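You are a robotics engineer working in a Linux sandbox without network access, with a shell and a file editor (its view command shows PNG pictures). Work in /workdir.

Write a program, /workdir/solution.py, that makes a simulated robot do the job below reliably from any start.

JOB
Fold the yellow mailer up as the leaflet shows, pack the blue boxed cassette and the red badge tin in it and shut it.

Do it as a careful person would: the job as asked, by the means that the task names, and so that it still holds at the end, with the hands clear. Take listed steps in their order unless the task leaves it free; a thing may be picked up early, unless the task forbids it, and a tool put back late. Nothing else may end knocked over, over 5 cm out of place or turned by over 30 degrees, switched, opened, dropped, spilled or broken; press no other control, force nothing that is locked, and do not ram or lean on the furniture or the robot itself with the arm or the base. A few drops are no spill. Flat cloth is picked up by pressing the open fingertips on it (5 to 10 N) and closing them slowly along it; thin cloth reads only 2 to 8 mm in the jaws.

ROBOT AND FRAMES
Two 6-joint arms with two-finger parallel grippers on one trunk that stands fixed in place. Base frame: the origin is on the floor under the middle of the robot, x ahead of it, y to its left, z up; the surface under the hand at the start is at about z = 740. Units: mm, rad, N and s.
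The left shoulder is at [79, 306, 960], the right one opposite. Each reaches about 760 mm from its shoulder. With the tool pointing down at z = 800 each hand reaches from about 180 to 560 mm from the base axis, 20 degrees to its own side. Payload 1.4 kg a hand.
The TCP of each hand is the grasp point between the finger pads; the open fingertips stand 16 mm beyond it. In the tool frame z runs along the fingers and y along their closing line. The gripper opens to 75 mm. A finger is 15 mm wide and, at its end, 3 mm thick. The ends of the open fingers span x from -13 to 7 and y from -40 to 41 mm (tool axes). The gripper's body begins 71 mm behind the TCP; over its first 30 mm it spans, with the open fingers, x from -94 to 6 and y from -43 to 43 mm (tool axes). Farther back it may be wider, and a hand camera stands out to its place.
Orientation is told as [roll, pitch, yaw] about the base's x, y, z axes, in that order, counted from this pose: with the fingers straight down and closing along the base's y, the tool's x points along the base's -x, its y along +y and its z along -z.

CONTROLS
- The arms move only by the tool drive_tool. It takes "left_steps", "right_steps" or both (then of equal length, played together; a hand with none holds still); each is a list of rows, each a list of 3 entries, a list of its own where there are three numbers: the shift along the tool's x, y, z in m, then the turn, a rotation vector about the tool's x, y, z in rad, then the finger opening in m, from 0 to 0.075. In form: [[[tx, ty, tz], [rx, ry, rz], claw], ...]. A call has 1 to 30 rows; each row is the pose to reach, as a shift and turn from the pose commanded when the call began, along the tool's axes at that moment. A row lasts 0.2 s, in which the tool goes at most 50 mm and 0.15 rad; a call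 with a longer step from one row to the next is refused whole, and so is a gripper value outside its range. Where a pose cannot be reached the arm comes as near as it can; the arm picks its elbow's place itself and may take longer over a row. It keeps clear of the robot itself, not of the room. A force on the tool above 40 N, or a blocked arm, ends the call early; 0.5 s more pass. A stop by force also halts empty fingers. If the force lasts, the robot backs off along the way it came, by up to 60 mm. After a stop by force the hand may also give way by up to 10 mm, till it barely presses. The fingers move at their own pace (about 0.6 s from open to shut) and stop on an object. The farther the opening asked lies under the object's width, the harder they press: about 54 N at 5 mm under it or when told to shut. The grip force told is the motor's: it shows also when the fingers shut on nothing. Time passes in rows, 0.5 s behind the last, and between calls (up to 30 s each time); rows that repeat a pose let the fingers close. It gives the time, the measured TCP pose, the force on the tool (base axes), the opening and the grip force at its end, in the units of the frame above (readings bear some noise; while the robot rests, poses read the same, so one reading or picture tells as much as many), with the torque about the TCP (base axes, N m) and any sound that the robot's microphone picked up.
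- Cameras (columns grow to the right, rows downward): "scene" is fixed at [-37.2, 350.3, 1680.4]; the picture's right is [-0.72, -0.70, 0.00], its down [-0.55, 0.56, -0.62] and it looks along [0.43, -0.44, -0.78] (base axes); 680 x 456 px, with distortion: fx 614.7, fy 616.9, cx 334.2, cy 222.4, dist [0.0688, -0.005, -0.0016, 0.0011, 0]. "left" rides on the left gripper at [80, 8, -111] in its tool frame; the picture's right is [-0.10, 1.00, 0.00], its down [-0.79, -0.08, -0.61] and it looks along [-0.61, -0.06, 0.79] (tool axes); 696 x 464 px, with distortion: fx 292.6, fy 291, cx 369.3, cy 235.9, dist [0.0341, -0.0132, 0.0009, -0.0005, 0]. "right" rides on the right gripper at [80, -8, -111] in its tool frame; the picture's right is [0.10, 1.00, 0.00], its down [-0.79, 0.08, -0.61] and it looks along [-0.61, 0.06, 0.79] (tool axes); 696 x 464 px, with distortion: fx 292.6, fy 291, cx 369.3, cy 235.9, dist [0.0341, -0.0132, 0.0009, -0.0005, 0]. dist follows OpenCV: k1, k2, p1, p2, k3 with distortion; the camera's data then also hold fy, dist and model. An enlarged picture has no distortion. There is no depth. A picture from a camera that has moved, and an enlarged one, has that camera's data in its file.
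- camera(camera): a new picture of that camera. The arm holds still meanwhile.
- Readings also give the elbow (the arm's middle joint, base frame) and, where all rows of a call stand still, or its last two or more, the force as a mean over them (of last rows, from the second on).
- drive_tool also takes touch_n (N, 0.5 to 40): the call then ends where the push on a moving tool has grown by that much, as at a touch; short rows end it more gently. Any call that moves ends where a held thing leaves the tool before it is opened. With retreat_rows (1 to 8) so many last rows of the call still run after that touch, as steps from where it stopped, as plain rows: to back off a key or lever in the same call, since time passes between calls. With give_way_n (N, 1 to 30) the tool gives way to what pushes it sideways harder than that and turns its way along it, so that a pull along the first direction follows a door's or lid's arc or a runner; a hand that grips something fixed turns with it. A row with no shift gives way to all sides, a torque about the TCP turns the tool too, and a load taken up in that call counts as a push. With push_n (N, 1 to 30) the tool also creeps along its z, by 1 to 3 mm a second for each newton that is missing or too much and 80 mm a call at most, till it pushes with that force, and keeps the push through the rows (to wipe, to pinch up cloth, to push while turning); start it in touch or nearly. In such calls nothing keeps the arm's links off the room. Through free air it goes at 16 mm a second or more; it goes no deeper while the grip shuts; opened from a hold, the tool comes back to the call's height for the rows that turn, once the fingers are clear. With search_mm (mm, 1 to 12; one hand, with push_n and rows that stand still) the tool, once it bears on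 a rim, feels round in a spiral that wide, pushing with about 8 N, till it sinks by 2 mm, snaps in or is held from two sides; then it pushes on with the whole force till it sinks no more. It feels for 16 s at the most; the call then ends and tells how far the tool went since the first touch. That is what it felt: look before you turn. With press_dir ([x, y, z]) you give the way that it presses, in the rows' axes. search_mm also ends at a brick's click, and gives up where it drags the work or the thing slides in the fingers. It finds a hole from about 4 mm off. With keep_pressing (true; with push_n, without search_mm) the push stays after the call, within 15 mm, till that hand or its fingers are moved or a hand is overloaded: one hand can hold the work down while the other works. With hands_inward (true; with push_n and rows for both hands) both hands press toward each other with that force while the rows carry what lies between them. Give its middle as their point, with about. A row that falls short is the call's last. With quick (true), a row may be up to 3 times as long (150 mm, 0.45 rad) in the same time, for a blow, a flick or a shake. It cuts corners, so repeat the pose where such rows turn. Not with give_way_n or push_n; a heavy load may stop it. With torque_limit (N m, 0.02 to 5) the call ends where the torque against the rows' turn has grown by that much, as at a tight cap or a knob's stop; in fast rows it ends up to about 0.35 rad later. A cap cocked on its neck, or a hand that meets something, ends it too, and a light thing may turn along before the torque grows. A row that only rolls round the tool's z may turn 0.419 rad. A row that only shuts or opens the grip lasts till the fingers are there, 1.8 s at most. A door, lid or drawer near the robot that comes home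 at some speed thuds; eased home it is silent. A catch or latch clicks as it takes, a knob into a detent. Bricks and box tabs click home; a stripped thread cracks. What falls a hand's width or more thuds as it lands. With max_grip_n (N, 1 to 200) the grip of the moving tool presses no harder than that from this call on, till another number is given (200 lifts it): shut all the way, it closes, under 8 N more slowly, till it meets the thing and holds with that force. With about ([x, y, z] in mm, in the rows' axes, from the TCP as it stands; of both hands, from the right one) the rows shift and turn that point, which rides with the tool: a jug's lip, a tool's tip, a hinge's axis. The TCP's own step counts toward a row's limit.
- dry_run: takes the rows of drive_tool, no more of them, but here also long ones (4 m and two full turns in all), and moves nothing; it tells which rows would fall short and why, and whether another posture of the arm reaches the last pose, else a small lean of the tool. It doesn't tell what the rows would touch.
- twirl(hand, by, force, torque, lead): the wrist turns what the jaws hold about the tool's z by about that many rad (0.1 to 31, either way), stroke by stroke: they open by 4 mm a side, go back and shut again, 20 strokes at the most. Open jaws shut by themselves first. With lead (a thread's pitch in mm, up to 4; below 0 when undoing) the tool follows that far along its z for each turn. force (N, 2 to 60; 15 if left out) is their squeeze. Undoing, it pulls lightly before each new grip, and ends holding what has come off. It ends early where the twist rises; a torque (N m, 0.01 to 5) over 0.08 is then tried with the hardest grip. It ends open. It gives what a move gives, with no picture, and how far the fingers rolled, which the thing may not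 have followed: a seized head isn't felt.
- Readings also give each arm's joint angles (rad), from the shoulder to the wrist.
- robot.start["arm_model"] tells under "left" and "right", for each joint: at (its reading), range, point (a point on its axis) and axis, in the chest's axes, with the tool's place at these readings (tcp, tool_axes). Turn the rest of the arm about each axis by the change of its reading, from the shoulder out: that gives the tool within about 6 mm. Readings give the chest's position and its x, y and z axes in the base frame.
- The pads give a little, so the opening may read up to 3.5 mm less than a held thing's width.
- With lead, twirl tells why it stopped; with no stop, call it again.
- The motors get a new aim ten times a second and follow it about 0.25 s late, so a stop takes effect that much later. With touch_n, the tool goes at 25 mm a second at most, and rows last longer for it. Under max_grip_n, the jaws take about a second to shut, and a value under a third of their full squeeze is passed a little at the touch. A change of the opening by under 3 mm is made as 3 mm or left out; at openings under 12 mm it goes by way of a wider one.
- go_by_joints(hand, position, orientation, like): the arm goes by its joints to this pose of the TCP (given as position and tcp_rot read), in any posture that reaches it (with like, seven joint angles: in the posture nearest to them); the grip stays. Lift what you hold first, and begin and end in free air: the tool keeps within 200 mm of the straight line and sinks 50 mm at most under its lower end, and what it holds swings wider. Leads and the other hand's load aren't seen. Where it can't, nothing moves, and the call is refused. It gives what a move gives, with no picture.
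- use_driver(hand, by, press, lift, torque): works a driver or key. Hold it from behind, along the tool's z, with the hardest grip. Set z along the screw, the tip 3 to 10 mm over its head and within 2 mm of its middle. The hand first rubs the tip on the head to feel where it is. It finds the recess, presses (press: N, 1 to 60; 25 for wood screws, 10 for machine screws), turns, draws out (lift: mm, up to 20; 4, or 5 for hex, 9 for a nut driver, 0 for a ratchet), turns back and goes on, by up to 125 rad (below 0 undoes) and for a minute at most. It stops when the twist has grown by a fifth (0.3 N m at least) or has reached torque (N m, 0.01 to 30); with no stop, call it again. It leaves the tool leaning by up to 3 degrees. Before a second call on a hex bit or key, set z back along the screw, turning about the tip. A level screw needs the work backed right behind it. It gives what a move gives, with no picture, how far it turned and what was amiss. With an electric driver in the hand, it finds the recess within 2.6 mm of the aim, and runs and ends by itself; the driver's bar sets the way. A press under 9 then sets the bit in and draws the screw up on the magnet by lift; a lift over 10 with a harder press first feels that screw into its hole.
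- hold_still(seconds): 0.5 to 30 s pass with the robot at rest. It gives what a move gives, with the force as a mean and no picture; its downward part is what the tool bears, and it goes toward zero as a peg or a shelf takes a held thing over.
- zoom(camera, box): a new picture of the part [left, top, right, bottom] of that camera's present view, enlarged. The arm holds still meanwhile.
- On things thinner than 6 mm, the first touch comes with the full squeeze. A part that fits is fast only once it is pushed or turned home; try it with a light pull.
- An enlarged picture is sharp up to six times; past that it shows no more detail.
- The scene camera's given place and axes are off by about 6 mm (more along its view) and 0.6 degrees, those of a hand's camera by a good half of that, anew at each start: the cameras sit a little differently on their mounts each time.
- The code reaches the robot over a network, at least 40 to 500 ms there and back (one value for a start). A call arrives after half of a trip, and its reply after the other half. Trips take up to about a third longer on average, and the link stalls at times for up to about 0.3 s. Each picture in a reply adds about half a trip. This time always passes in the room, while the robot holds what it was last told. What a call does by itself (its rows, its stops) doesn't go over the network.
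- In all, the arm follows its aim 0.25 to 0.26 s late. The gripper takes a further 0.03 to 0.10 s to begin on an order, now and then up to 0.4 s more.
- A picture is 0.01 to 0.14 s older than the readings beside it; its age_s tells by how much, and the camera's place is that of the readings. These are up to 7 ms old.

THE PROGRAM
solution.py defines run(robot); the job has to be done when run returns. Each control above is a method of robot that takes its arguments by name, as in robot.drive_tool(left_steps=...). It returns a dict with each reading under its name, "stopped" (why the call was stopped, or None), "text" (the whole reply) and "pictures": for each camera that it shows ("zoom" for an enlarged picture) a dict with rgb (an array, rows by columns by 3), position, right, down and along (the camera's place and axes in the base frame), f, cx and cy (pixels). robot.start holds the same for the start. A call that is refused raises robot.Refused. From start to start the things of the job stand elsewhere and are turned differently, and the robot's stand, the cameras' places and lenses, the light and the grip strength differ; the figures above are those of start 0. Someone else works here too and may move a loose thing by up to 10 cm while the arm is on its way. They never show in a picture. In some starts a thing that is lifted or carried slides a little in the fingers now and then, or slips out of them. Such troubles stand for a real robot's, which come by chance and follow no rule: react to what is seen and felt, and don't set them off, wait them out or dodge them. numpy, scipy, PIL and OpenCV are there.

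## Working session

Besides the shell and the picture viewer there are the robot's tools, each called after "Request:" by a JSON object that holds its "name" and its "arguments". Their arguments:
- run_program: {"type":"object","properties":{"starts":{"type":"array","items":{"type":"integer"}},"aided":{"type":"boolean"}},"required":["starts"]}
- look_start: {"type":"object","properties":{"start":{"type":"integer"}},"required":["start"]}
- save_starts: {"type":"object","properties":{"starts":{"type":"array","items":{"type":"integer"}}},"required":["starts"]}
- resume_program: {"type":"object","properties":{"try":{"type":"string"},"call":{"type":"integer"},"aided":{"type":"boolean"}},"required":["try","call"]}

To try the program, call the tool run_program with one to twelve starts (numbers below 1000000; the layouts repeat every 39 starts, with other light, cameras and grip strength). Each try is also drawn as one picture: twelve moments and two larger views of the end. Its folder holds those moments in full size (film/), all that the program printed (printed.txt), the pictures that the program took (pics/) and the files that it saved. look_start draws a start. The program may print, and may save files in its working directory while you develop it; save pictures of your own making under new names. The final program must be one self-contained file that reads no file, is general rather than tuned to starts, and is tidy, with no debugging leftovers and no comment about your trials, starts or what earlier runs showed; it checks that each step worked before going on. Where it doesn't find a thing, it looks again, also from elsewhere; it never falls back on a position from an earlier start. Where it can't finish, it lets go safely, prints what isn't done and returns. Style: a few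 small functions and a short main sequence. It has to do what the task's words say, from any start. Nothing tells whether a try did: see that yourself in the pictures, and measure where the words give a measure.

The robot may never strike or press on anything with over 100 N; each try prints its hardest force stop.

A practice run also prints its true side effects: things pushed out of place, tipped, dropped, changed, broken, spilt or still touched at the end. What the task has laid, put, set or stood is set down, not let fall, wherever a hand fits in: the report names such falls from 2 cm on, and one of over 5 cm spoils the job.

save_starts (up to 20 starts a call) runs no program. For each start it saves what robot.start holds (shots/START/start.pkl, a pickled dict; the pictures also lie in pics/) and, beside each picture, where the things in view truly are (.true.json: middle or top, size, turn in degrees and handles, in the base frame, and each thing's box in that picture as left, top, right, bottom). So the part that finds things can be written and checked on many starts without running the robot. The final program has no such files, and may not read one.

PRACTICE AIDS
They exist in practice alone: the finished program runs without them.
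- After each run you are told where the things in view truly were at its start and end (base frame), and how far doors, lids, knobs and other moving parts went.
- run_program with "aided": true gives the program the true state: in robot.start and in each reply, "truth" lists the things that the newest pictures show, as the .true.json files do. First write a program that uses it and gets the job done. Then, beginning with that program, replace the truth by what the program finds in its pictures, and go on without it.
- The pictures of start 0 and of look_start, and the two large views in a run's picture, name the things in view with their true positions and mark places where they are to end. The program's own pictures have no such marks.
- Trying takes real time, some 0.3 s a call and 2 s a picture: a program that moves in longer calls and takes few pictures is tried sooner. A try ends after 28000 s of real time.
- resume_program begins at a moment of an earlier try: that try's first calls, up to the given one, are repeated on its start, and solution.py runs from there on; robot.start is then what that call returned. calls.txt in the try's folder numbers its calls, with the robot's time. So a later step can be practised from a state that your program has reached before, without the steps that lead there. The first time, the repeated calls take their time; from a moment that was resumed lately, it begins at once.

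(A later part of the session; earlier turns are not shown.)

```bash
cd /workdir && cat dev/head.py dev/f_main.py dev/c_rig.py
```

```text
"""Folds a roll-end mailer, packs the cassette and the badge tin in it, and shuts it.

A model of the mailer's panels is fitted to the cameras' pictures, together with the errors of the arms and the
cameras. Each step works from that model, checks its result, and is tried again where it failed.
"""


# ---------------------------------------------------------------- the job

def find_mailer(rig):
    """Looks for the mailer with both hands, if need be from other places and all over the table."""
    rig.world.doubt(np.arange(3), (8, 8, 4))
    for out, height in ((180, 160), (260, 230), (130, 200)):
        stand_back(rig, *HANDS, out=out, height=height)
        views = [rig.view(hand) for hand in HANDS]
        if rig.world.locate(views):
            return
        rig.world.search(views + [rig.view('scene')], 200, 180)
        if rig.world.locate(views):
            return
    raise Failed('the mailer is not to be seen')


def look_round(rig):
    """Finds the things, and learns the arms' errors by looking at the blank from several poses."""
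    world, views = rig.world, [rig.view(camera, rig.robot.start) for camera in ('scene', *HANDS)]
    world.x[0] = 400
    world.search(views, 200, 180)
    if not world.locate(views):
        find_mailer(rig)
    for name in PICKER:
        overlap, _, place = max((find_thing(world, view, name) for view in views), key=lambda match: match[0])
        rig.places[name] = place if overlap > 0.3 else None
    for lean, yaw, out, height in ((0, 10, 130, 125), (25, 70, 140, 100), (-5, 0, 125, 90)):
        rig.swing(**{h: pose_at(shift(*world.box()[:3, 3]), h, (-20, out, height), lean=lean) @ turn(Z, SIDE[h] * yaw)
                     for h in HANDS})
        views = [rig.view(hand) for hand in HANDS]
        for view in views:
            world.fit_fingertips(view)
        if not world.locate(views):
            find_mailer(rig)
        trace('calibrated', world.x[19:31], world.x[31:43])


def make_room(rig):
    """Chooses where to work: on the table, within reach and clear of the cassette's stand."""
    stand, tin = (seek(rig, name)[1][:2, 3] for name in PICKER)
    ahead = max(375, min(rig.world.x[0], tin[0]) - 25)
    middle, last = min(-110, stand[1] - 375), min(-55, stand[1] - 405)
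    for name, (x, y, yaw) in {'strips': (ahead - 45, middle, -90), 'walls': (ahead, middle + 45, 180),
                              'sides': (min(ahead, 395), min(-55, last + 55), -90), 'left side': (min(ahead, 395), last, -90),
                              'packing': (385, min(0, stand[1] - 235), -90), 'lid': (385, 0, -90)}.items():
        rig.places[name] = shift(x, y, TABLE + HALF_CARD) @ turn(Z, yaw)
    park_tin(rig, min(middle - 300, last - 280))
    find_mailer(rig)


def let_go(rig):
    """Sets down what is carried, opens the fingers and draws both hands back."""
    rig.command = dict(rig.joints)
    carried, rig.carrying = rig.carrying, None
    if carried and rig.gaps[PICKER[carried]] > 10:
        hand = PICKER[carried]
        rig.move(speed=5, touch_n=6, **{hand: shift(z=TABLE - rig.tip(hand)[2]) @ rig.aim(hand)})
    for hand in sorted(HANDS, key=lambda hand: hand == rig.holder):
        rig.move(rest=3, **{hand: (rig.aim(hand), min(rig.gaps[hand] + 22, 75) if rig.gaps[hand] > 1 else 0)})
        if rig.tip(hand)[2] < TABLE + 130:
            rig.move(speed=15, **{hand: between(raised(hand, rig.aim(hand), 100), rig.aim(hand) @ shift(z=-100), 0.5)})
        rig.rebase(hand)


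STEPS = [
    ('finding the things', look_round),
    ('making room', make_room),
    ('lifting the side strips', lambda rig: lift_flaps(rig, rig.places['strips'], {('inner', 1): 0, ('inner', -1): 0})),
    ('lifting the ends', lambda rig: lift_flaps(rig, rig.places['walls'], {'front': -35, 'tuck': -10})),
    ('raising the back wall', lambda rig: raise_wall(rig, 'back', 'right')),
    ('raising the front wall', lambda rig: raise_wall(rig, 'front', 'left')),
    ('turning the mailer', lambda rig: turn_box(rig, rig.places['sides'])),
    ('turning in the left ears', lambda rig: fold_ears(rig, 'left')),
    ('turning in the right ears', lambda rig: fold_ears(rig, 'right')),
    ('rolling the right wall', roll_right),
    ('rolling the left wall', roll_left),
    ('moving the box', lambda rig: carry_box(rig, rig.places['packing'])),
    ('packing the cassette', pack_cassette),
    ('packing the tin', pack_tin),
    ('moving the box to the middle', lambda rig: carry_box(rig, rig.places['lid'])),
    ('bending the left wing', lambda rig: fold_wing(rig, 'left')),
    ('bending the right wing', lambda rig: fold_wing(rig, 'right')),
    ('shutting the lid', shut_lid)]


def attempt(rig, step):
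    """Does a step, a few times over if it fails. Gives what went wrong last, or None."""
    problem = None
    for _ in range(5):
        try:
            if problem:
                let_go(rig)
                find_mailer(rig)
            return step(rig)
        except (Failed, rig.robot.Refused) as error:
            problem = str(error)
            trace('PROBLEM', problem, where())
    return problem


def run(robot):
    rig = Rig(robot)
    for k, (name, step) in enumerate(STEPS):
        trace('STEP', name)
        problem = attempt(rig, step)
        if problem:
            attempt(rig, let_go)
            print(f'Stopped: {problem}. Not done:', ', '.join(name for name, _ in STEPS[k:]))
            return


# ---------------------------------------------------------------- moving and looking

HANDS = ('left', 'right')
SIDE = {'left': 1, 'right': -1}
OTHER = {'left': 'right', 'right': 'left'}


def pose_at(spot, hand, point, lean=0, pitch=0, yaw=0, finger=0):
    """The tool pose with the fingertips at a point (ahead, to the hand's own side, up) from spot.

    The hand leans to its own side, pitches toward its camera and yaws inward. With finger, the point
    is not between the tips but so far toward the outer one.
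    """
    s = SIDE[hand]
    return (spot @ shift(point[0], s * point[1], point[2]) @ turn(Z, -s * yaw) @ turn(X, -s * lean)
            @ turn(Y, -pitch) @ frame(TOOL_DOWN) @ shift(-1.5, -s * finger, -TIP))


class Rig:
    """The robot, driven in true poses."""

    def __init__(self, robot):
        self.robot, self.world, self.clicks = robot, World(robot.start), 0
        self.note(robot.start)
        self.command = dict(self.joints)
        self.opening = {h: 75.0 for h in HANDS}
        self.carrying, self.holder, self.places = None, None, {}

    def note(self, reply):
        self.reply = reply
        self.clicks += str(reply.get('heard')).count('click')
        self.gaps = {h: reply[h + '_finger_gap'] for h in HANDS}
        self.joints = {h: chain.solve(read_pose(reply, h), np.degrees(reply[h + '_joint angles'])[JOINTS])[0]
                       for h, chain in self.world.chains.items()}

    def pose(self, hand):
        return self.world.tool(hand, self.joints[hand])

    def tip(self, hand):
        return carry(self.pose(hand), (1.5, 0, TIP))

    def aim(self, hand):
        return self.world.tool(hand, self.command[hand])

    def readings_for(self, hand, pose, near):
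        """The joint readings at which the tool truly has this pose."""
        offsets = self.world.x[self.world.OFFSETS[hand]]
        for first in (near, self.command[hand]):
            q, miss = self.world.chains[hand].solve(pose, first + offsets)
            if miss < 1:
                return q - offsets
        raise Failed(f'the {hand} hand cannot reach {np.round(pose[:3, 3])}')

    def play(self, tracks, **options):
        """Plays rows of (joint readings, opening) for one hand or both. Tells why it stopped, if it did."""
        chains = self.world.chains
        while len(next(iter(tracks.values()))):
            leap = np.array([apart(chains[h].pose(self.command[h]), chains[h].pose(t[0][0])) for h, t in tracks.items()])
            count, steps = int((leap / (45, 8)).max()), {}
            tracks = {h: [(q, t[0][1]) for q in np.linspace(self.command[h], t[0][0], count + 2)[1:-1]] + t
                      for h, t in tracks.items()}
            for hand, track in tracks.items():
                moves = [inv(chains[hand].pose(self.command[hand])) @ chains[hand].pose(q) for q, _ in track[:30]]
                steps[hand + '_steps'] = [[(t[:3, 3] / 1000).tolist(), np.radians(rotvec(t)).tolist(), gap / 1000]
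                                          for t, (_, gap) in zip(moves, track)]
                self.command[hand], self.opening[hand] = track[:30][-1]
            self.note(self.robot.drive_tool(**steps, **options))
            stopped, done = self.reply['stopped'], 30
            short = [h for h in tracks if f'{h} hand out of reach' in self.reply['text']]
            self.command.update({h: self.joints[h] for h in (tracks if stopped else short)})
            if stopped and 'held thing' in stopped and not self.carrying:
                done = 1 + np.argmin(sum(abs(np.array([q for q, _ in t[:30]]) - self.joints[h]).sum(1) for h, t in tracks.items()))
            elif stopped and not {'touch_n', 'push_n'} & set(options):
                raise Failed(stopped)
            elif stopped or short:
                return stopped or 'out of reach'
            tracks = {h: t[done:] for h, t in tracks.items()}
        return None

    def move(self, speed=25, rest=0, left=None, right=None, **options):
        """Straight moves through waypoints, each a pose or (pose, opening); speed is in mm a row."""
        routes = {h: r if isinstance(r, list) else [r] for h, r in zip(HANDS, (left, right)) if r is not None}
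        now = {h: (self.aim(h), self.opening[h]) for h in routes}
        tracks = {h: [] for h in routes}
        for k in range(max(map(len, routes.values()))):
            goals = {h: r[min(k, len(r) - 1)] for h, r in routes.items()}
            goals = {h: g if isinstance(g, tuple) else (g, now[h][1]) for h, g in goals.items()}
            spans = np.array([apart(now[h][0], goals[h][0]) for h in routes])
            count = int(np.ceil(max(spans[:, 0].max() / speed, spans[:, 1].max() / min(7, 0.6 * speed), 0.01)))
            for h, track in tracks.items():
                (a, gap_a), (b, gap_b) = now[h], goals[h]
                for part in np.arange(1, count + 1) / count:
                    q = self.readings_for(h, between(a, b, part), track[-1][0] if track else self.command[h])
                    track.append((q, gap_a + (gap_b - gap_a) * part))
            now = goals
        return self.play({h: t + t[-1:] * rest for h, t in tracks.items()}, **options)

    def swing(self, left=None, right=None):
        """Goes through free air, joint by joint, to a pose or (pose, opening)."""
        goals = {h: g if isinstance(g, tuple) else (g, self.opening[h])
                 for h, g in zip(HANDS, (left, right)) if g is not None}
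        ends = {h: self.readings_for(h, g[0], self.world.chains[h].zero) for h, g in goals.items()}
        count = 2
        for h, end in ends.items():
            poses = [self.world.chains[h].pose(q) for q in np.linspace(self.command[h], end, 11)]
            count = max(count, int(np.ceil(10 * (np.array([apart(*p) for p in zip(poses, poses[1:])]) / (42, 7.5)).max())))
        self.play({h: [(q, goals[h][1]) for q in np.linspace(self.command[h], end, count + 1)[1:]]
                   for h, end in ends.items()}, **({} if self.carrying else {'max_grip_n': 200}))
        for h in ends:
            distance, angle = apart(self.pose(h), self.aim(h))
            if distance > 12 or angle > 5:
                self.command[h] = self.joints[h]

    def settle(self, hand, pose, within=2, gain=0.5):
        """Creeps on till the tool is at the pose. In free air it overshoots; against a load the gain may be 1."""
        for _ in range(3):
            error = pose[:3, 3] - self.pose(hand)[:3, 3]
            if np.linalg.norm(error) < within:
                break
            self.move(rest=1, **{hand: shift(*np.clip(gain * error, -12, 12)) @ self.aim(hand)})

    def track(self, leads, **goals):
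        """Takes hands to (pose, opening) against a load; each leads by as much as it has trailed so far."""
        self.move(speed=8, rest=1, **{h: (shift(*leads[h]) @ pose, opening) for h, (pose, opening) in goals.items()})
        for h, (pose, _) in goals.items():
            leads[h] = np.clip(leads[h] + 0.8 * (pose[:3, 3] - self.pose(h)[:3, 3]), -22, 22)

    def press(self, hand, force, route=None, rest=7, **options):
        """Presses straight down, on the spot or along a route."""
        self.holder = hand if options.get('keep_pressing') else self.holder
        stopped = self.move(rest=rest, push_n=force, press_dir=(-self.aim(hand)[2, :3]).tolist(),
                            **{hand: self.aim(hand) if route is None else route}, **options)
        if stopped and route is not None and options.get('keep_pressing'):
            self.press(hand, force, **options)

    def wait(self, seconds):
        for part in np.diff([*range(0, seconds, 30), seconds]):
            self.note(self.robot.hold_still(seconds=int(part)))

    def rebase(self, hand):
        """Pressing shifts the commanded pose by an unknown amount; this sets it anew, in free air."""
        pose = self.world.chains[hand].pose(self.joints[hand])
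        self.command[hand] = self.joints[hand]
        angles = Rotation.from_matrix(pose[:3, :3] @ TOOL_DOWN).as_euler('xyz')
        self.note(self.robot.go_by_joints(hand=hand, position=pose[:3, 3].tolist(), orientation=angles.tolist()))

    def spot(self):
        """The mailer's frame, turned by quarter turns so that its x points away from the robot."""
        return self.world.box() @ turn(Z, -90 * np.round(self.world.x[2] / 90))

    def view(self, camera, reply=None):
        reply = reply or self.robot.camera(camera=camera)
        self.clicks += str(reply.get('heard')).count('click')
        return self.world.masked(View(camera, reply['pictures'][camera], self.joints, self.gaps))

    def look(self, *cameras):
        return self.world.locate([self.view(c) for c in cameras])
```

```bash
cd /workdir && cat dev/e_pack.py
```

```text
# ---------------------------------------------------------------- tin and cassette

PICKER = {'cassette': 'left', 'tin': 'right'}
FLOOR = TABLE + 2 * HALF_CARD


def aside(rig, hand):
    """A pose that leaves all the room in front of the robot to the other arm."""
    return pose_at(shift(330, 0, TABLE), hand, (0, 370, 170), lean=10, pitch=10), 75


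def seek(rig, name):
    """Finds the tin or the cassette from close above it, if need be after looking from elsewhere."""
    hand = PICKER[name]
    rig.swing(**{OTHER[hand]: aside(rig, OTHER[hand])})
    lookouts = [(x, SIDE[hand] * y) for y in (300, 470, 170) for x in (340, 470)]
    last = rig.places.get(name)
    for _ in range(12):
        x, y = lookouts.pop(0) if last is None else last[:2, 3]
        rig.swing(**{hand: (raised(hand, pose_at(shift(max(x - 25, 300), y, TABLE), hand, (0, 0, 0)), 135), 75)})
        overlap, posture, last = find_thing(rig.world, rig.view(hand), name)
        trace('seek', name, round(overlap, 2), posture, None if last is None else (last[:2, 3], rotvec(last)[2:]), truly(name))
        if overlap > 0.7 and np.linalg.norm(last[:2, 3] - (x, y)) < 40:
            rig.places[name] = last
            return posture, last
        if overlap < 0.3:
            last = None
            if not lookouts:
                break
    raise Failed(f'the {name} is not to be seen')


def take(rig, name, grip, width):
    """Shuts the fingers from above on the tin or the cassette; grip gives the pose for the place where it is."""
    hand = PICKER[name]
    for _ in range(3):
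        posture, place = seek(rig, name)
        come_down(rig, hand, shift(z=22) @ grip(place), 75, 55)
        lag = rig.aim(hand) @ inv(shift(z=30) @ grip(place))
        overlap, _, there = find_thing(rig.world, rig.view(hand), name)
        trace('closer', name, round(overlap, 2), None if there is None else (there[:2, 3], rotvec(there)[2:]), truly(name))
        if overlap > 0.3 and apart(there, place)[0] < 18:
            place = there if overlap > 0.8 else place
            break
        let_up(rig, hand, height=55)
    rig.move(speed=12, rest=1, **{hand: lag @ grip(place)})
    rig.settle(hand, grip(place))
    rig.move(rest=8, max_grip_n=25, **{hand: (rig.aim(hand), 0)})
    watch(rig, 'grasped', hand)
    if abs(rig.gaps[hand] - width) > 4:
        raise Failed(f'the fingers missed the {name}')
    rig.carrying = name
    return grip(place)


def is_packed(rig, name, height):
    """Looks from above whether the tin or the cassette lies flat in the box."""
    hand = PICKER[name]
    rig.swing(**{hand: (pose_at(rig.spot(), hand, (-22, 10, 125), lean=-12, yaw=90), 75)})
    overlap, posture, place = find_thing(rig.world, rig.view(hand), name, height)
    trace('packed?', name, round(overlap, 2), posture, None if place is None else (place[:2, 3], rotvec(place)[2:]), truly(name))
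    rig.move(**{hand: shift(y=110 * SIDE[hand]) @ rig.aim(hand)})
    stand_back(rig, hand)
    survey(rig, hand)
    return overlap > 0.45 and posture == 'flat' and all(abs(carry(inv(rig.world.box()), place[:3, 3]))[:2] < (60, 40))


def tin_grip(place, yaw=50):
    return pose_at(place, 'right', (0, 0, 5), yaw=yaw)


def park_tin(rig, beyond):
    """Moves the tin to the right where it takes up room that the folding needs."""
    if seek(rig, 'tin')[1][1, 3] < beyond + 15:
        return
    take(rig, 'tin', tin_grip, 49)
    x, y = rig.places['tin'][:2, 3]
    start, move = rig.aim('right'), shift(min(470 - x, 0), beyond - y)
    rig.move(speed=15, rest=1, right=[shift(z=10) @ start, shift(z=10) @ move @ start, move @ start])
    rig.carrying, rig.places['tin'] = None, move @ rig.places['tin']
    rig.move(rest=3, right=(move @ start, 75))
    rig.move(right=raised('right', move @ start, 80))
    if seek(rig, 'tin')[1][1, 3] > beyond + 20:
        raise Failed('the tin slipped from the fingers')


def pack_cassette(rig):
    """Stands the cassette on its edge at the back wall and lets it down flat along the front finger."""
    hand = 'left'
    if rig.places['cassette'] is None and is_packed(rig, 'cassette', FLOOR):
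        return
    grip, spot = take(rig, 'cassette', lambda place: pose_at(place, hand, (0, 0, 54), yaw=90), 16), rig.spot()
    rig.places['cassette'] = None

    def standing(ahead, height, tilt):
        return spot @ shift(ahead, 0, height) @ turn(Y, -tilt) @ pose_at(np.eye(4), hand, (0, 0, 46), yaw=90)

    def letting(ahead, height, tilt, opening):
        return pose_at(spot, hand, (ahead, 0, height), lean=-tilt, yaw=90, finger=-opening / 2), opening
    rig.move(speed=15, left=[shift(z=30) @ grip, raised(hand, grip, 75), standing(5, 78, 12)])
    rig.settle(hand, standing(5, 78, 12))
    rig.move(speed=10, rest=1, left=[standing(22, 40, 20), standing(34, 14, 25), standing(42, 10, 25)])
    rig.press(hand, 4, rest=6)
    watch(rig, 'stood', hand)
    rig.rebase(hand)
    rig.carrying = None
    rig.move(speed=4, rest=1, left=[letting(13, 42, 25, 20), letting(-2, 33, 18, 40), letting(-18, 26, 10, 48),
                                    letting(-33, 24, 2, 50)])
    rig.move(left=[letting(-26, 70, 5, 50), letting(-36, 110, 12, 50)])
    if not is_packed(rig, 'cassette', FLOOR):
        raise Failed('the cassette does not lie flat in the box')


def pack_tin(rig):
    hand = 'right'
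    if rig.places['tin'] is None and is_packed(rig, 'tin', FLOOR + 17):
        return
    grip, rig.places['tin'] = take(rig, 'tin', tin_grip, 49), None
    goal = tin_grip(rig.spot() @ shift(3, 0, HALF_CARD + 17), 90)
    rig.move(speed=20, right=[shift(z=30) @ grip, raised(hand, grip, 80), shift(-5, 0, 62) @ goal])
    rig.settle(hand, shift(-5, 0, 62) @ goal)
    rig.move(speed=10, rest=1, right=shift(z=6) @ goal)
    rig.press(hand, 4, rest=6)
    watch(rig, 'stood', hand)
    rig.carrying = None
    rig.move(rest=4, right=(rig.aim(hand), 62))
    let_up(rig, hand, height=80)
    if not is_packed(rig, 'tin', FLOOR + 17):
        raise Failed('the tin is not in the box')


# ---------------------------------------------------------------- the lid

# The angles of lid and tuck flap; the left hand's tilt, yaw and opening; its front fingertip's distance from the crease.
CLOSING = [(-90, 92, 34, 128, 36, 38), (-10, 102, 26, 112, 55, 38), (-7, 118, 9, 95, 57, 35), (-4, 122, 4, 90, 40, 35),
           (22, 106, 0, 90, 45, 41), (45, 112, 12, 90, 45, 38.5), (68, 119, 18, 90, 45, 31)]


def lid_spot(rig):
    """Like spot, but on the lid's crease with z along the lid."""
    return rig.world.panels()['lid'] @ shift(y=114.8) @ turn(X, -90) @ turn(Z, 90)


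def wing_pose(spot, hand, out, forward, opening, turned=0):
    """The pose with the front fingertip so far out from a wing's crease and in front of the lid."""
    swung = turn(Z, SIDE[hand] * turned, (0, 72 * SIDE[hand], 0))
    yaw = np.interp(out, (-20, 14, 85), (90, 82, 72))
    return pose_at(spot @ swung, hand, (-forward, 72 + out, 52), yaw=yaw, pitch=65, finger=-opening / 2), opening


def twist_wing(rig, hand):
    """Gives a wing its first bend between both fingers, so that the loose lid is not pushed away."""
    spot, name = lid_spot(rig), ('wing', MAILER_SIDE[hand])
    rig.swing(**{hand: wing_pose(spot, hand, 85, 25, 50)})
    rig.move(speed=15, rest=1, **{hand: wing_pose(spot, hand, 14, 25, 50)})
    rig.move(rest=4, **{hand: wing_pose(spot, hand, 14, 3, 6)})
    rig.move(speed=8, rest=15, **{hand: [wing_pose(spot, hand, 14, 3, 6, a) for a in np.linspace(12, 92, 7)]})
    watch(rig, 'twisted', hand)
    rig.move(speed=12, **{hand: [wing_pose(spot, hand, 18, 12, 30, 75), wing_pose(spot, hand, 25, 20, 45, 45),
                                 wing_pose(spot, hand, 85, 20, 45, 35)]})
    rig.world.expect(name, 45, 10)
    rig.world.doubt(2 + NAMES.index('lid'), 4)
    stand_back(rig, hand)
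    survey(rig, *HANDS, moved=(3, 3, 1))
    rig.world.expect(name, min(rig.world.angle(name), 55), 3)


def squeeze_wing(rig, hand, gap):
    """Pushes a wing round with the front finger and squeezes it against the lid, which the other finger backs."""
    spot, name = lid_spot(rig), ('wing', MAILER_SIDE[hand])

    def holding(radius, angle):
        out, forward = behind(radius, angle)
        return wing_pose(spot, hand, out, forward, max(forward, 0) + 16)
    first = rig.world.angle(name) - 25
    rig.swing(**{hand: holding(85, min(first, 25))})
    rig.move(speed=15, **{hand: holding(42, first)})
    rig.settle(hand, holding(42, first)[0])
    rig.move(speed=8, rest=1, **{hand: [holding(np.interp(a, (30, 90), (42, 36)), a) for a in np.linspace(first, 135, 8)[1:]]})
    rig.settle(hand, holding(36, 135)[0], gain=1)
    lag = rig.aim(hand) @ inv(holding(36, 135)[0])
    rig.move(speed=5, rest=6, max_grip_n=30, **{hand: (lag @ wing_pose(spot, hand, -33, gap - 1.5, gap)[0], gap)})
    rig.wait(10)
    watch(rig, 'squeezed', hand)
    rig.move(speed=10, **{hand: [holding(36, a) for a in (135, 110, 85)] + [wing_pose(spot, hand, 90, 36, 56)]})
    rig.world.expect(name, 95, 8)
    rig.world.doubt(2 + NAMES.index('lid'), 8)
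    stand_back(rig, hand)
    survey(rig, *HANDS, moved=(4, 4, 2))


def check_wings(rig):
    """Looks anew at the wings with both hands, and gives the smaller of their angles."""
    wings = [('wing', side) for side in (1, -1)]
    for name in wings:
        rig.world.expect(name, rig.world.angle(name), 6)
    stand_back(rig, *HANDS)
    survey(rig, *HANDS, moved=(3, 3, 1))
    return min(map(rig.world.angle, wings))


def fold_wing(rig, hand, least=88):
    name = ('wing', MAILER_SIDE[hand])
    if rig.world.angle(name) > least:
        return
    carry_box(rig, rig.places['lid'], 30)
    hold_wall(rig, OTHER[hand], -34, 36)
    for _ in range(3):
        if rig.world.angle(name) < 25:
            twist_wing(rig, hand)
    set_crease(rig, name, lambda angle: squeeze_wing(rig, hand, 3 + 33 * np.sin(np.radians(angle))), 156, 88, 95)
    release_wall(rig, OTHER[hand])


def back_up(rig, hand):
    """Sets the closed fingertips behind the back wall, under the open lid."""
    def tip(ahead, out, height, tilt=22):
        place = rig.spot() @ shift(ahead, SIDE[hand] * out, height) @ turn(Y, tilt) @ turn(X, -58 * SIDE[hand])
        return pose_at(place, hand, (0, 0, 0), yaw=35)
    rig.swing(**{hand: (tip(60, 160, 100, 0), 0)})
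    rig.move(**{hand: [tip(75, 120, 35, 12), tip(75, 70, 24), tip(75, 33, 24)]})
    rig.settle(hand, tip(75, 33, 24))
    rig.move(speed=8, rest=2, **{hand: shift(x=-20) @ rig.aim(hand)})


def on_lid(lid, along, off=0):
    """A point by the lid, seen from the side: ahead of the box's middle, and up."""
    return (54, 60.8) + polar(along, 90 + lid) + polar(off, lid)


def cupping(spot, point, tilt, yaw, opening, finger=-0.5):
    """The left hand's pose with its front fingertip at a point, tilted toward the robot."""
    place = spot @ shift(point[0], -18, point[1]) @ turn(Y, -tilt) @ turn(X, -14)
    return pose_at(place, 'left', (0, 0, 0), yaw=yaw, finger=finger * opening), opening


def guiding(spot, lid, tuck, tilt, yaw, opening, along):
    """The pose that holds lid and tuck flap at these angles.

    At first the front finger's slope bears on the flap's rim; later its tip is on the flap and the other on the lid.
    """
    slope, crease = lid + tuck, on_lid(lid, 104.7)
    if slope < 100:
        point = crease + polar(55.7, 90 + slope) - polar(11, 90 + max(slope, 72)) + polar(1.4, slope) + polar(6, tilt)
    else:
        point = crease + polar(1.4, slope) + polar(along, 90 + slope)
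    return cupping(spot, point, tilt, yaw, opening)


def tuck_in(rig):
    """Folds the tuck flap and brings lid and flap down between the left fingers, while the right ones back the box."""
    back_up(rig, 'right')
    survey(rig, 'left', moved=(5, 5, 3))
    backing = shift(*rig.tip('right') - carry(rig.aim('right'), (1.5, 0, TIP)) - X) @ rig.aim('right')
    spot, lid = rig.spot(), rig.world.angle('lid') + rig.world.angle('back') - 90
    corners = np.array([(lid, min(rig.world.angle('tuck'), 45), *CLOSING[0][2:]), *CLOSING])
    corners[:, 0] = np.maximum(corners[:, 0], lid)
    path = np.concatenate([np.linspace(a, b, n + 1)[1:] for a, b, n in zip(corners, corners[1:], (5, 3, 3, 2, 4, 4, 4))])
    first = guiding(spot, *corners[0])[0]
    rig.swing(left=(shift(-20, 15, 35) @ first, 36))
    rig.move(left=shift(z=15) @ first)
    rig.settle('left', shift(z=15) @ first)
    rig.world.expect('lid', 15, 15)
    rig.world.expect('tuck', 62, 10)
    leads = {hand: np.zeros(3) for hand in HANDS}
    for row in path:
        rise = np.interp(row[0], (-22, -5), (0, 1))
        rig.track(leads, left=guiding(spot, *row), right=(shift(0, 16 * rise, 28 * rise) @ backing, 0))
        if row[0] > 40 and leads['left'][0] + leads['left'][2] < -20:
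            raise Failed('the lid does not come down')
    watch(rig, 'cupped', 'left')


def lower_lid(rig):
    tuck_in(rig)
    spot = rig.spot()
    rig.move(speed=6, rest=1, left=[cupping(spot, on_lid(a, 62, 0), tilt, 90, 70, 0.5) for a, tilt in ((78, 6), (87, 0))])
    watch(rig, 'low', 'left')
    rig.press('left', 12, rest=25)
    watch(rig, 'shut', 'left')
    let_up(rig, 'left', height=60)
    backing = rig.aim('right')
    rig.move(right=[shift(20, -40, 0) @ backing, shift(10, -120, 30) @ turn(Y, -15, rig.tip('right')) @ backing])
    rig.world.expect('lid', 88, 6)
    rig.world.expect('tuck', 88, 6)
    stand_back(rig, *HANDS)
    survey(rig, *HANDS)


def shut_lid(rig):
    """Lowers the lid and presses it home; the height of the fingertips tells whether it is right down."""
    check_wings(rig)
    if rig.world.angle('lid') < -10:
        for hand in HANDS:
            fold_wing(rig, hand, 83)
    if rig.world.angle('lid') < 15:
        turn_box(rig, rig.places['lid'])
    if rig.world.angle('lid') < 72:
        lower_lid(rig)
    if rig.world.angle('lid') < 72:
        raise Failed('the lid springs open')
    come_down(rig, 'left', pose_at(rig.spot(), 'left', (-28, 0, 78), lean=10), 0, 50)
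    rig.press('left', 18, rest=50)
    watch(rig, 'home', 'left')
    height = rig.tip('left')[2] - TABLE
    let_up(rig, 'left', height=70)
    rig.world.expect('lid', 90 - 0.7 * (height - 62), 6)
    rig.wait(5)
    if check_wings(rig) < 45:
        raise Failed('a wing is outside')
    if height > 69 or rig.world.angle('lid') < 79:
        raise Failed('the lid does not stay right down')
```

```bash
cd /workdir && cat dev/d_fold.py
```

```text
# ---------------------------------------------------------------- basic handling

REACH_OF_TIP = 4.5
PIVOT, CORNER_PIVOT = (0, 45, 0), (55, -10, 0)


def behind(radius, angle):
    """Where a fingertip is, seen along a crease, that holds a panel at this angle."""
    return polar(radius, angle) + polar(REACH_OF_TIP, angle - 90)


def stand_back(rig, *hands, out=180, height=160):
    """Takes hands to where they are out of the way and see the mailer."""
    spot = shift(*rig.world.box()[:3, 3])
    rig.swing(**{h: (pose_at(spot, h, (-40, out, height), lean=30, pitch=height / 4 - 35), 75) for h in hands})


def survey(rig, *cameras, moved=(5, 5, 2)):
    """Looks at the mailer, which may have moved by about so much (mm, mm, degrees)."""
    rig.world.doubt(np.arange(3), moved)
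    if not rig.look(*cameras):
        raise Failed('the mailer does not look as it should')


def raised(hand, pose, height):
    """A pose above another. The higher it is, the more it leans toward the shoulder: the wrist needs that."""
    tip = carry(pose, (0, 0, TIP))
    axis = np.cross(Z, (60, 300 * SIDE[hand], 0) - tip)
    return shift(z=height) @ turn(unit(axis), height * np.interp(np.linalg.norm(axis), (250, 350), (0, 0.14)), tip) @ pose


def come_down(rig, hand, pose, opening, height=90):
    """Brings a hand from above to just over a pose."""
    rig.swing(**{hand: (raised(hand, pose, height), opening)})
    rig.move(speed=30, rest=2, **{hand: shift(z=8) @ pose})
    rig.settle(hand, shift(z=8) @ pose)


def bear_down(rig, hand, force, **options):
    """Presses the fingertips on flat card, which also tells their true height."""
    rig.press(hand, force, **options)
    rig.world.touched(hand, rig.joints[hand], rig.gaps[hand], TABLE + 2 * HALF_CARD - force / 20)


def hold_down(rig, hand, pose, opening, force=22, height=90):
    come_down(rig, hand, pose, opening, height)
    bear_down(rig, hand, force, keep_pressing=True)


def let_up(rig, *hands, height=100):
    rig.move(speed=35, rest=1, **{h: raised(h, rig.aim(h), height) for h in hands})
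    for hand in hands:
        rig.rebase(hand)


def follow(rig, move, *hands):
    """Takes note of a move of the mailer and looks where it has got to."""
    box = move @ rig.world.box()
    rig.world.doubt(np.arange(3), (12, 12, 6), (*box[:2, 3], rotvec(box)[2]))
    stand_back(rig, *hands)
    survey(rig, *hands)


def touching(hand, point):
    """The pose with the fingertips at a point, as upright as the reach allows."""
    lean = np.interp(-SIDE[hand] * point[1], (-100, 180), (0, 34))
    return pose_at(shift(*point), hand, (0, 0, 0), lean=lean, pitch=np.interp(point[0], (370, 600), (0, 32)))


def shove(rig, hand, force, points, **options):
    """Slides pressed fingertips through points, and then eases their sideways pull."""
    aim = carry(rig.aim(hand), (1.5, 0, TIP))
    for point in [*points, points[-1], points[-1]]:
        to_go = (point - rig.tip(hand)) * (1, 1, 0)
        if np.linalg.norm(to_go) > 6:
            aim = np.maximum(aim + to_go, (300, -600, 0))
            rig.press(hand, force, touching(hand, aim), rest=1, speed=20)
    rig.press(hand, 6, touching(hand, np.r_[rig.tip(hand)[:2], aim[2]]), rest=1, **options)


def plan_turn(box, pivot, by, hand):
    """Where on the blank's rim a fingertip pulls it farthest about the pivot, and by how much."""
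    rim, side = (EDGE_BEYOND < 0) & (EDGE_OWNER > 0), SIDE[hand]
    points = carry(box, EDGE_POINTS[rim] + 4 * EDGE_NORMALS[rim]) - HALF_CARD * Z
    radii = np.linalg.norm(points - pivot, axis=1)
    outward = (points - pivot) / radii[:, None]
    ways = side * np.cross(Z, outward)
    squareness = -np.sum(ways * (EDGE_NORMALS[rim] @ box[:3, :3].T), 1)

    def on_card(ahead, out):
        return panel_at(carry(inv(box), points + ahead * ways + out * outward)) >= 0
    usable = (radii > 110) & (squareness > 0.33)
    for out in (-8, 0, 8):
        usable &= ~on_card(-14, out) & np.any([on_card(ahead, out) for ahead in (8, 16, 24, 32, 40)], 0)
    angles = np.linspace(0, by, 19)
    x, y, _ = np.array([carry(turn(Z, a, pivot), points) for a in angles]).T
    within = (x > max(310, pivot[0] - 90)) & (side * (y - pivot[1]) > 55) & (np.hypot(x - 60, y - 300 * side) < 560)
    steps = within.cumprod(1).sum(1) * usable
    best = np.argmax((steps - 1).clip(0) * (radii + 300) * squareness)
    if steps[best] < 2:
        raise Failed('no edge of the blank can be reached')
    return points[best], radii[best], angles[steps[best] - 1]


def turn_blank(rig, hand, by):
    """Turns the flat blank about the other hand's fingertips by pulling on its rim."""
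    pivot = rig.tip(OTHER[hand])
    point, radius, by = plan_turn(rig.world.box(), pivot, by, hand)

    def place(angle, lead):
        return carry(turn(Z, angle + SIDE[hand] * np.degrees(lead / radius), pivot), point)
    come_down(rig, hand, touching(hand, place(0, -14)), 0, 70)
    rig.press(hand, 6)
    rig.world.touched(hand, rig.joints[hand], 0, TABLE - 0.3)
    trace('turn', by, 'at', carry(inv(rig.world.box()), point))
    shove(rig, hand, 6, [place(a, 9) for a in np.linspace(0, by, 2 + int(abs(by) / 18))[1:]])
    let_up(rig, hand, height=70)
    return turn(Z, by, pivot)


def drag_blank(rig, hand, by):
    shove(rig, hand, 10, [rig.tip(hand) + by + 5 * unit(by)], keep_pressing=True)
    return shift(*by)


def slide_blank(rig, goal):
    """Brings the flat blank to a place: one hand drags it and is the pivot about which the other turns it."""
    holder = None
    for _ in range(18):
        now = rig.world.box()
        by = rotvec(goal @ inv(now))[2]
        pivot = carry(now, CORNER_PIVOT if by < -105 else PIVOT)
        off = carry(goal, PIVOT) - pivot
        distance = np.linalg.norm(off)
        if distance < 18 and abs(by) < 7:
            return let_up(rig, holder) if holder else None
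        hand = 'left' if by <= -7 or distance > 90 else 'right' if by >= 7 else holder or 'left'
        if hand == holder and np.linalg.norm((rig.tip(hand) - pivot)[:2]) < 40:
            move = drag_blank(rig, hand, off) if distance >= 18 else turn_blank(rig, OTHER[hand], by)
            follow(rig, move, OTHER[hand])
            continue
        if holder:
            let_up(rig, holder, height=70)
        stand_back(rig, OTHER[hand])
        hold_down(rig, hand, touching(hand, pivot), 0, 7, 70)
        survey(rig, OTHER[hand])
        holder = hand
    raise Failed('the blank does not follow the fingers')


def is_at(rig, goal, within=(20, 8)):
    return all(np.less(apart(rig.world.box(), goal), within))


def turn_box(rig, goal):
    """Takes the mailer by its upright front wall to a new place."""
    if is_at(rig, goal):
        return
    now, tilt = rig.world.box(), 90 - rig.world.angle('front')
    out, height = polar(42, 90 - tilt)
    grip = pose_at(now @ turn(Z, 180), 'right', (-35, -54 - out, height), lean=-tilt)
    stand_back(rig, 'left', out=350)
    come_down(rig, 'right', grip, 40, 200)
    rig.move(rest=6, max_grip_n=30, right=(grip, 0))
    by, middle = rotvec(goal @ inv(now))[2], now[:3, 3]
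    moves = [shift(*(goal[:3, 3] - middle) * part + 2 * Z) @ turn(Z, by * part, middle) for part in np.linspace(0, 1, 7)]
    rig.move(speed=15, rest=1, right=[m @ grip for m in moves] + [goal @ inv(now) @ grip])
    rig.move(rest=3, right=(rig.aim('right'), 40))
    rig.move(right=raised('right', rig.aim('right'), 100))
    follow(rig, goal @ inv(now), *HANDS)
    if not is_at(rig, goal, (30, 10)):
        raise Failed('the mailer slipped from the fingers')


def pinch_up(rig, name, ahead, roll=50):
    """Gives a flat flap a first bend: one fingertip presses inside its crease, the other lifts its edge."""
    hand, world = 'right', rig.world
    _, crease, axis, outline = PANELS[name]
    outward = np.cross(Z, axis)
    width = (outline @ outward[:2]).max() - crease @ outward

    def pinch(angle, opening):
        spot = rig.spot()
        inside = carry(inv(spot) @ world.box(), crease - 8 * outward)[1] * SIDE[hand]
        return pose_at(spot, hand, (ahead, inside, HALF_CARD), lean=-np.sign(inside) * angle,
                       finger=-np.sign(inside) * opening / 2)
    rig.swing(**{hand: (raised(hand, pinch(-2.4, 75), 60), 75)})
    survey(rig, hand, moved=(2, 2, 0.5))
    come_down(rig, hand, pinch(-2.4, 75), 75, 25)
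    lag = rig.aim(hand) @ inv(pinch(-2.4, 75))
    rig.press(hand, 20, rest=8)
    rig.move(rest=8, max_grip_n=14, **{hand: (lag @ pinch(-2.4, width + 8), width - 12)})
    rig.press(hand, 20, [lag @ pinch(a, width + 8) for a in (-1.8, -1.2, -0.6, 0, 0.5, 1, 2, 3, 5, 8)], rest=0)
    rig.press(hand, 20, [lag @ pinch(a, width + 6) for a in np.linspace(14, roll, 7)], rest=0)
    rig.move(rest=3, **{hand: (shift(z=10) @ lag @ pinch(roll, 75), 75)})
    rig.move(**{hand: [shift(z=45) @ lag @ pinch(roll / 2, 75), raised(hand, lag @ pinch(0, 75), 80)]})
    rig.rebase(hand)
    world.expect(name, max(20, world.angle(name)), 10)
    survey(rig, hand)


def lift_flaps(rig, goal, flaps):
    """With the blank at a place, gives flaps (name: how far ahead they are pinched) a first bend."""
    for name, ahead in flaps.items():
        for _ in range(5):
            if rig.world.angle(name) > 18:
                break
            if not is_at(rig, goal, (30, 10)):
                slide_blank(rig, goal)
            stand_back(rig, 'left', out=400 if ('inner', 1) in flaps else 300)
            pinch_up(rig, name, ahead)
        if rig.world.angle(name) <= 18:
            raise Failed('a flap does not come up')


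# ---------------------------------------------------------------- front and back walls

def bend_wall(rig, name, hand, angle):
    """Pushes the front or the back wall over to an angle while the other hand holds the base down."""
    world, holder = rig.world, OTHER[hand]
    stand_back(rig, *HANDS, height=160 if name == 'back' else 240)
    if name == 'back':
        hold_down(rig, holder, pose_at(rig.spot(), holder, (-30, 18, 0), lean=25), 0, 18)
    else:
        come_down(rig, holder, pose_at(rig.spot(), holder, (-30, -12, 30)), 0, 210)
        rig.move(rest=1, **{holder: pose_at(rig.spot(), holder, (-30, 15, 8))})
        bear_down(rig, holder, 18, keep_pressing=True)
    survey(rig, hand, moved=(8, 8, 2))
    spot, now = rig.spot(), world.angle(name)

    def tip(place):
        return pose_at(spot, hand, (-30, 54 + place[0], place[1]), lean=50)

    def push(*places, speed=14):
        rig.move(speed=speed, rest=1, **{hand: [tip(p) for p in places]})

    def begin_at(place):
        rig.swing(**{hand: (raised(hand, tip(np.add(place, (20, 0))), 50), 0)})
        rig.move(**{hand: tip(place)})
        rig.settle(hand, tip(place))
    if name == 'front':
        begin_at((72, 11) if now < 45 else behind(50, now - 25))
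        push((50, 11) if now < 45 else behind(50, now), behind(48, max(now, 40)))
    else:
        begin_at((235, 9))
        if now < 20:
            arc = [polar(r, a) for r, a in ((178, 32), (176, 50), (173, 70), (170, 95))]
            under, over = (np.interp(world.angle('tuck'), (22, 32), reach) for reach in ((205, 182), (198, 176)))
            push((under, 9), (over, 45), (172, 50), *arc)
            push(*arc[::-1], (200, 70), (200, 14), speed=30)
        push((100, 14), behind(50, 35), behind(50, 60))
    push(*[behind(50, a) for a in np.linspace(80, angle, 6)])
    rig.settle(hand, tip(behind(50, angle)), gain=1)
    rig.wait(20)
    watch(rig, 'bent', hand)
    push(*[behind(50, a) for a in np.linspace(angle, 65, 6)[1:]], (90, 50), speed=20)
    world.expect(name, 0.67 * angle - 12, 6)
    for side in (1, -1):
        world.expect((name + ' ear', side), -15, 12)
    if name == 'back':
        world.expect('lid', -12, 10)
        world.doubt(2 + NAMES.index('tuck'), 8)
    else:
        rig.move(**{holder: pose_at(spot, holder, (-30, -12, 40))})
    let_up(rig, holder, height=100 if name == 'back' else 200)
    stand_back(rig, *HANDS, height=240)
    survey(rig, *HANDS)


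def set_crease(rig, name, bend, angle, least, aim):
    """Bends a crease further and further till it stays beyond the least angle by itself."""
    for _ in range(3):
        if rig.world.angle(name) > least:
            return
        bend(angle)
        if rig.world.angle(name) > 45:
            angle = min(angle + (aim - rig.world.angle(name)) / 0.7, 172)
    if rig.world.angle(name) <= least:
        raise Failed('a crease springs back')


def raise_wall(rig, name, hand):
    set_crease(rig, name, lambda angle: bend_wall(rig, name, hand, angle), 152, 79, 86)


# ---------------------------------------------------------------- ears and side walls

MAILER_SIDE = {'left': -1, 'right': 1}


def hold_base(rig, hand):
    hold_down(rig, hand, pose_at(rig.spot(), hand, (-20, 8, 0), lean=25, pitch=15), 0, 18, 100)


def release_base(rig, hand):
    let_up(rig, hand, height=100)
    rig.move(speed=40, **{hand: shift(y=130 * SIDE[hand]) @ rig.aim(hand)})
    stand_back(rig, hand)


def bend_ear(rig, hand, wall, angle):
    """Turns an ear in to an angle with the closed fingers."""
    spot, end = rig.spot(), 1 if wall == 'back' else -1
    name = (wall + ' ear', MAILER_SIDE[hand])

    def tip(radius, turned, height=20):
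        out, inward = behind(radius, turned)
        swung = np.interp(turned, (70, 135), (0, 1)) * (end > 0)
        return pose_at(spot, hand, (end * (56 - inward), 80 + out, height), lean=47 - 3 * swung,
                       pitch=22 * (end > 0) * (1 - swung), yaw=-50 * swung)
    first, clear = rig.world.angle(name) - 35, 60 if end > 0 else 45
    rig.swing(**{hand: (shift(y=SIDE[hand] * 70) @ tip(clear, first, 70), 0)})
    rig.move(**{hand: tip(clear, first, 11)})
    rig.move(speed=12, rest=1, **{hand: [tip(np.interp(a, (20, 70), (42, 38)), a, np.interp(a, (20, 70), (11, 20)))
                                         for a in np.linspace(first + 20, angle, 9)]})
    rig.settle(hand, tip(38, angle), gain=1)
    rig.wait(12)
    watch(rig, 'bent', hand)
    rig.move(speed=14, **{hand: [tip(34, 135, 24), tip(30, 110, 32), tip(30, 85, 40), tip(30, 60, 48),
                                 shift(y=SIDE[hand] * 60) @ tip(45, 50, 80)]})
    rig.world.expect(name, 0.63 * angle - 10, 12)
    rig.world.doubt(2 + NAMES.index(wall), 3)
    stand_back(rig, hand)
    survey(rig, hand, moved=(3, 3, 2))


def fold_ears(rig, hand):
    ears = {wall: (wall + ' ear', MAILER_SIDE[hand]) for wall in ('front', 'back')}
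    if min(map(rig.world.angle, ears.values())) > 62:
        return
    hold_base(rig, OTHER[hand])
    survey(rig, hand)
    for wall, name in ears.items():
        set_crease(rig, name, lambda angle: bend_ear(rig, hand, wall, angle), 155, 62, 85)
    release_base(rig, OTHER[hand])


def hold_ears(rig, hand):
    """Nips the ears of one side and slides down them, which draws the back and the front wall upright."""
    starts = [pose_at(rig.spot(), hand, (ahead, 80, height), pitch=22) for ahead, height in ((18, 22), (-14, 18), (0, 14))]
    come_down(rig, hand, shift(z=-8) @ starts[0], 60, 110)
    lag = rig.aim(hand) @ inv(starts[0])
    for k, start in enumerate(starts):
        if k:
            rig.move(rest=2, **{hand: [shift(z=10) @ rig.aim(hand), (shift(z=10) @ rig.aim(hand), 24)]})
            rig.move(speed=12, rest=1, **{hand: lag @ start})
        rig.move(rest=7, max_grip_n=15, **{hand: (lag @ start, 0)})
        rig.move(speed=4, rest=2, **{hand: shift(z=TABLE - 4 - carry(start, (0, 0, TIP))[2]) @ lag @ start})
    rig.press(hand, 15, keep_pressing=True)
    watch(rig, 'nipped', hand)
    for name in ('front', 'back', ('front ear', MAILER_SIDE[hand]), ('back ear', MAILER_SIDE[hand])):
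        rig.world.expect(name, 89, 5)
    survey(rig, OTHER[hand], moved=(5, 5, 2))


# The inner fingertip's distance from the middle and its height, the hand's lean, and its opening.
LIFT = [(220, 8, 45, 0), (176, 6, 50, 0), (152, 6, 55, 0), (149, 20, 57, 0), (134, 30, 60, 0), (118, 37, 62, 0),
        (102, 44, 64, 0)]
OVER = [(84, 47, 65, 0), (87, 56, 65, 0), (87, 86, 65, 0), (76, 84, 65, 0), (69, 78, 65, 0)]
WIPE = [(60, 75, 60, 0), (54, 68, 44, 0)]
AWAY = [(70, 92, 55, 0), (130, 100, 45, 0), (180, 50, 45, 0)]
CREASE = [(88, 79, 65, 38), (65, 81, 65, 38), (51, 73, 45, 38), (51, 58, 45, 37), (52, 47, 45, 39)]
ROLL = [(51, 32, 30, 34), (51, 16, 14, 33), (51, 0, 2, 33)]
SQUEEZE = [(69, 11, 0, 16), (76, 8, 0, 8.5), (76, -2, 0, 8.5)]


def along_strip(rig, hand, rows, pitch):
    return [(pose_at(rig.spot(), hand, (pitch / 1.5 - 19, out, height), lean=lean, pitch=pitch, finger=-opening / 2), opening)
            for out, height, lean, opening in rows]


def lift_strip(rig, hand):
    lift = along_strip(rig, hand, LIFT, 10)
    rig.swing(**{hand: (raised(hand, lift[0][0], 80), 0)})
    rig.move(**{hand: lift[0]})
    rig.settle(hand, lift[0][0])
    for name, angle in (('outer', 45), ('top', 35), ('inner', 40)):
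        rig.world.expect((name, MAILER_SIDE[hand]), max(angle, rig.world.angle((name, MAILER_SIDE[hand]))), 15)
    rig.move(speed=8, **{hand: lift[1:]})


def iron_top(rig, hand):
    """Wipes over the narrow top of a lifted strip, whose outer crease would not bend by itself."""
    over, wipe, away, back = (along_strip(rig, hand, rows, 10) for rows in (OVER, WIPE, AWAY, LIFT[3:]))
    for _ in range(3):
        rig.move(speed=8, rest=1, **{hand: over})
        watch(rig, 'over', hand)
        rig.press(hand, 22, wipe, speed=1.5, rest=30)
        watch(rig, 'ironed', hand)
        _, out, height = carry(inv(rig.spot()), rig.tip(hand))
        rig.rebase(hand)
        rig.move(speed=12, **{hand: away})
        rig.move(speed=8, **{hand: back})
        if abs(out) < 46 and 25 < height < 58:
            return


def roll_side(rig, hand, loosen=False):
    """Rolls a side strip over the ears: the inner finger folds, the outer one backs the wall."""
    spot, side, holder = rig.spot(), MAILER_SIDE[hand], OTHER[hand]
    crease, roll, squeeze = (along_strip(rig, hand, rows, 25) for rows in (CREASE, ROLL, SQUEEZE))
    lift_strip(rig, hand)
    if loosen:
        rig.press(holder, 15, (rig.aim(holder), 16), rest=4, keep_pressing=True)
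    iron_top(rig, hand)
    rig.move(speed=5, **{hand: crease[:3]})
    watch(rig, 'raised', hand)
    if np.linalg.norm(rig.tip(hand) - carry(crease[2][0], (1.5, 0, TIP))) > 11:
        raise Failed('the outer wall does not come upright')
    rig.move(speed=5, rest=1, **{hand: crease[3:]})
    watch(rig, 'bent', hand)
    rig.press(hand, 12, rest=29)
    rig.rebase(hand)
    rig.clicks = 0
    rig.world.expect(('inner', side), 65, 15)
    rig.move(speed=6, rest=1, **{hand: roll})
    rig.move(speed=2, rest=6, max_grip_n=200, **{hand: squeeze})
    watch(rig, 'squeezed', hand)
    if not 6 < rig.gaps[hand] < 11:
        raise Failed('the inner wall does not come down')
    wall = rig.tip(hand)
    rig.move(rest=3, **{hand: (rig.aim(hand), 30)})
    press_home(rig, hand, shift(*wall[:2], TABLE + 66) @ frame(spot[:3, :3]))
    rig.world.lock('front', 'back', *[(name, side) for name in ('outer', 'top', 'inner', 'front ear', 'back ear')])
    let_up(rig, hand, height=50)
    stand_back(rig, hand)
    survey(rig, hand, moved=(4, 4, 2))


def press_home(rig, hand, top):
    """Presses on the top of a rolled wall till both of its tabs have clicked into their slots."""
    for ahead in (0, -26, 22):
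        pose = pose_at(top, hand, (ahead, 0, 0), pitch=25)
        rig.move(rest=3, **{hand: [shift(z=22) @ pose, (shift(z=22) @ pose, 0)]})
        rig.move(rest=1, **{hand: shift(z=6) @ pose})
        rig.settle(hand, shift(z=6) @ pose, within=1.5)
        rig.press(hand, 20, rest=10)
        watch(rig, f'pressed {rig.clicks}', hand)
        rig.rebase(hand)
        if rig.clicks >= 2:
            return
        if rig.tip(hand)[2] < TABLE + 45:
            break
        rig.move(**{hand: shift(z=22) @ pose})
    raise Failed('the tabs do not click into their slots')


def hold_wall(rig, hand, ahead=-24, height=22):
    """Holds the box by a finished side wall."""
    come_down(rig, hand, pose_at(rig.spot(), hand, (ahead, 80, height), pitch=28), 32, 97 - height)
    rig.move(rest=6, max_grip_n=40, **{hand: (rig.aim(hand), 0)})
    if not 5 < rig.gaps[hand] < 14:
        raise Failed('the fingers missed the wall')
    rig.press(hand, 10, keep_pressing=True)
    survey(rig, OTHER[hand], moved=(4, 4, 2))


def release_wall(rig, hand):
    rig.move(rest=3, **{hand: (rig.aim(hand), 32)})
    let_up(rig, hand, height=75)
    stand_back(rig, hand)


def carry_box(rig, goal, within=14):
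    """Takes the box by its right wall to a new place."""
    if is_at(rig, goal, (within, 2 + within / 3.5)):
        return
    hold_wall(rig, 'right')
    rig.swing(left=aside(rig, 'left'))
    rig.rebase('right')
    move, grip = goal @ inv(rig.world.box()), rig.aim('right')
    rig.move(speed=15, rest=1, right=[shift(z=5) @ grip, shift(z=5) @ move @ grip, shift(z=-2) @ move @ grip])
    rig.move(rest=3, right=(rig.aim('right'), 32))
    rig.move(right=raised('right', rig.aim('right'), 75))
    follow(rig, move, *HANDS)
    if not is_at(rig, goal, (22, 8)):
        raise Failed('the box slipped from the fingers')


def roll_right(rig):
    if ('inner', 1) not in rig.world.locked:
        hold_ears(rig, 'left')
        roll_side(rig, 'right', loosen=True)
        let_up(rig, 'left', height=100)
        stand_back(rig, 'left')


def roll_left(rig):
    if ('inner', -1) not in rig.world.locked:
        carry_box(rig, rig.places['left side'], 30)
        hold_wall(rig, 'right')
        roll_side(rig, 'left')
        release_wall(rig, 'right')
```

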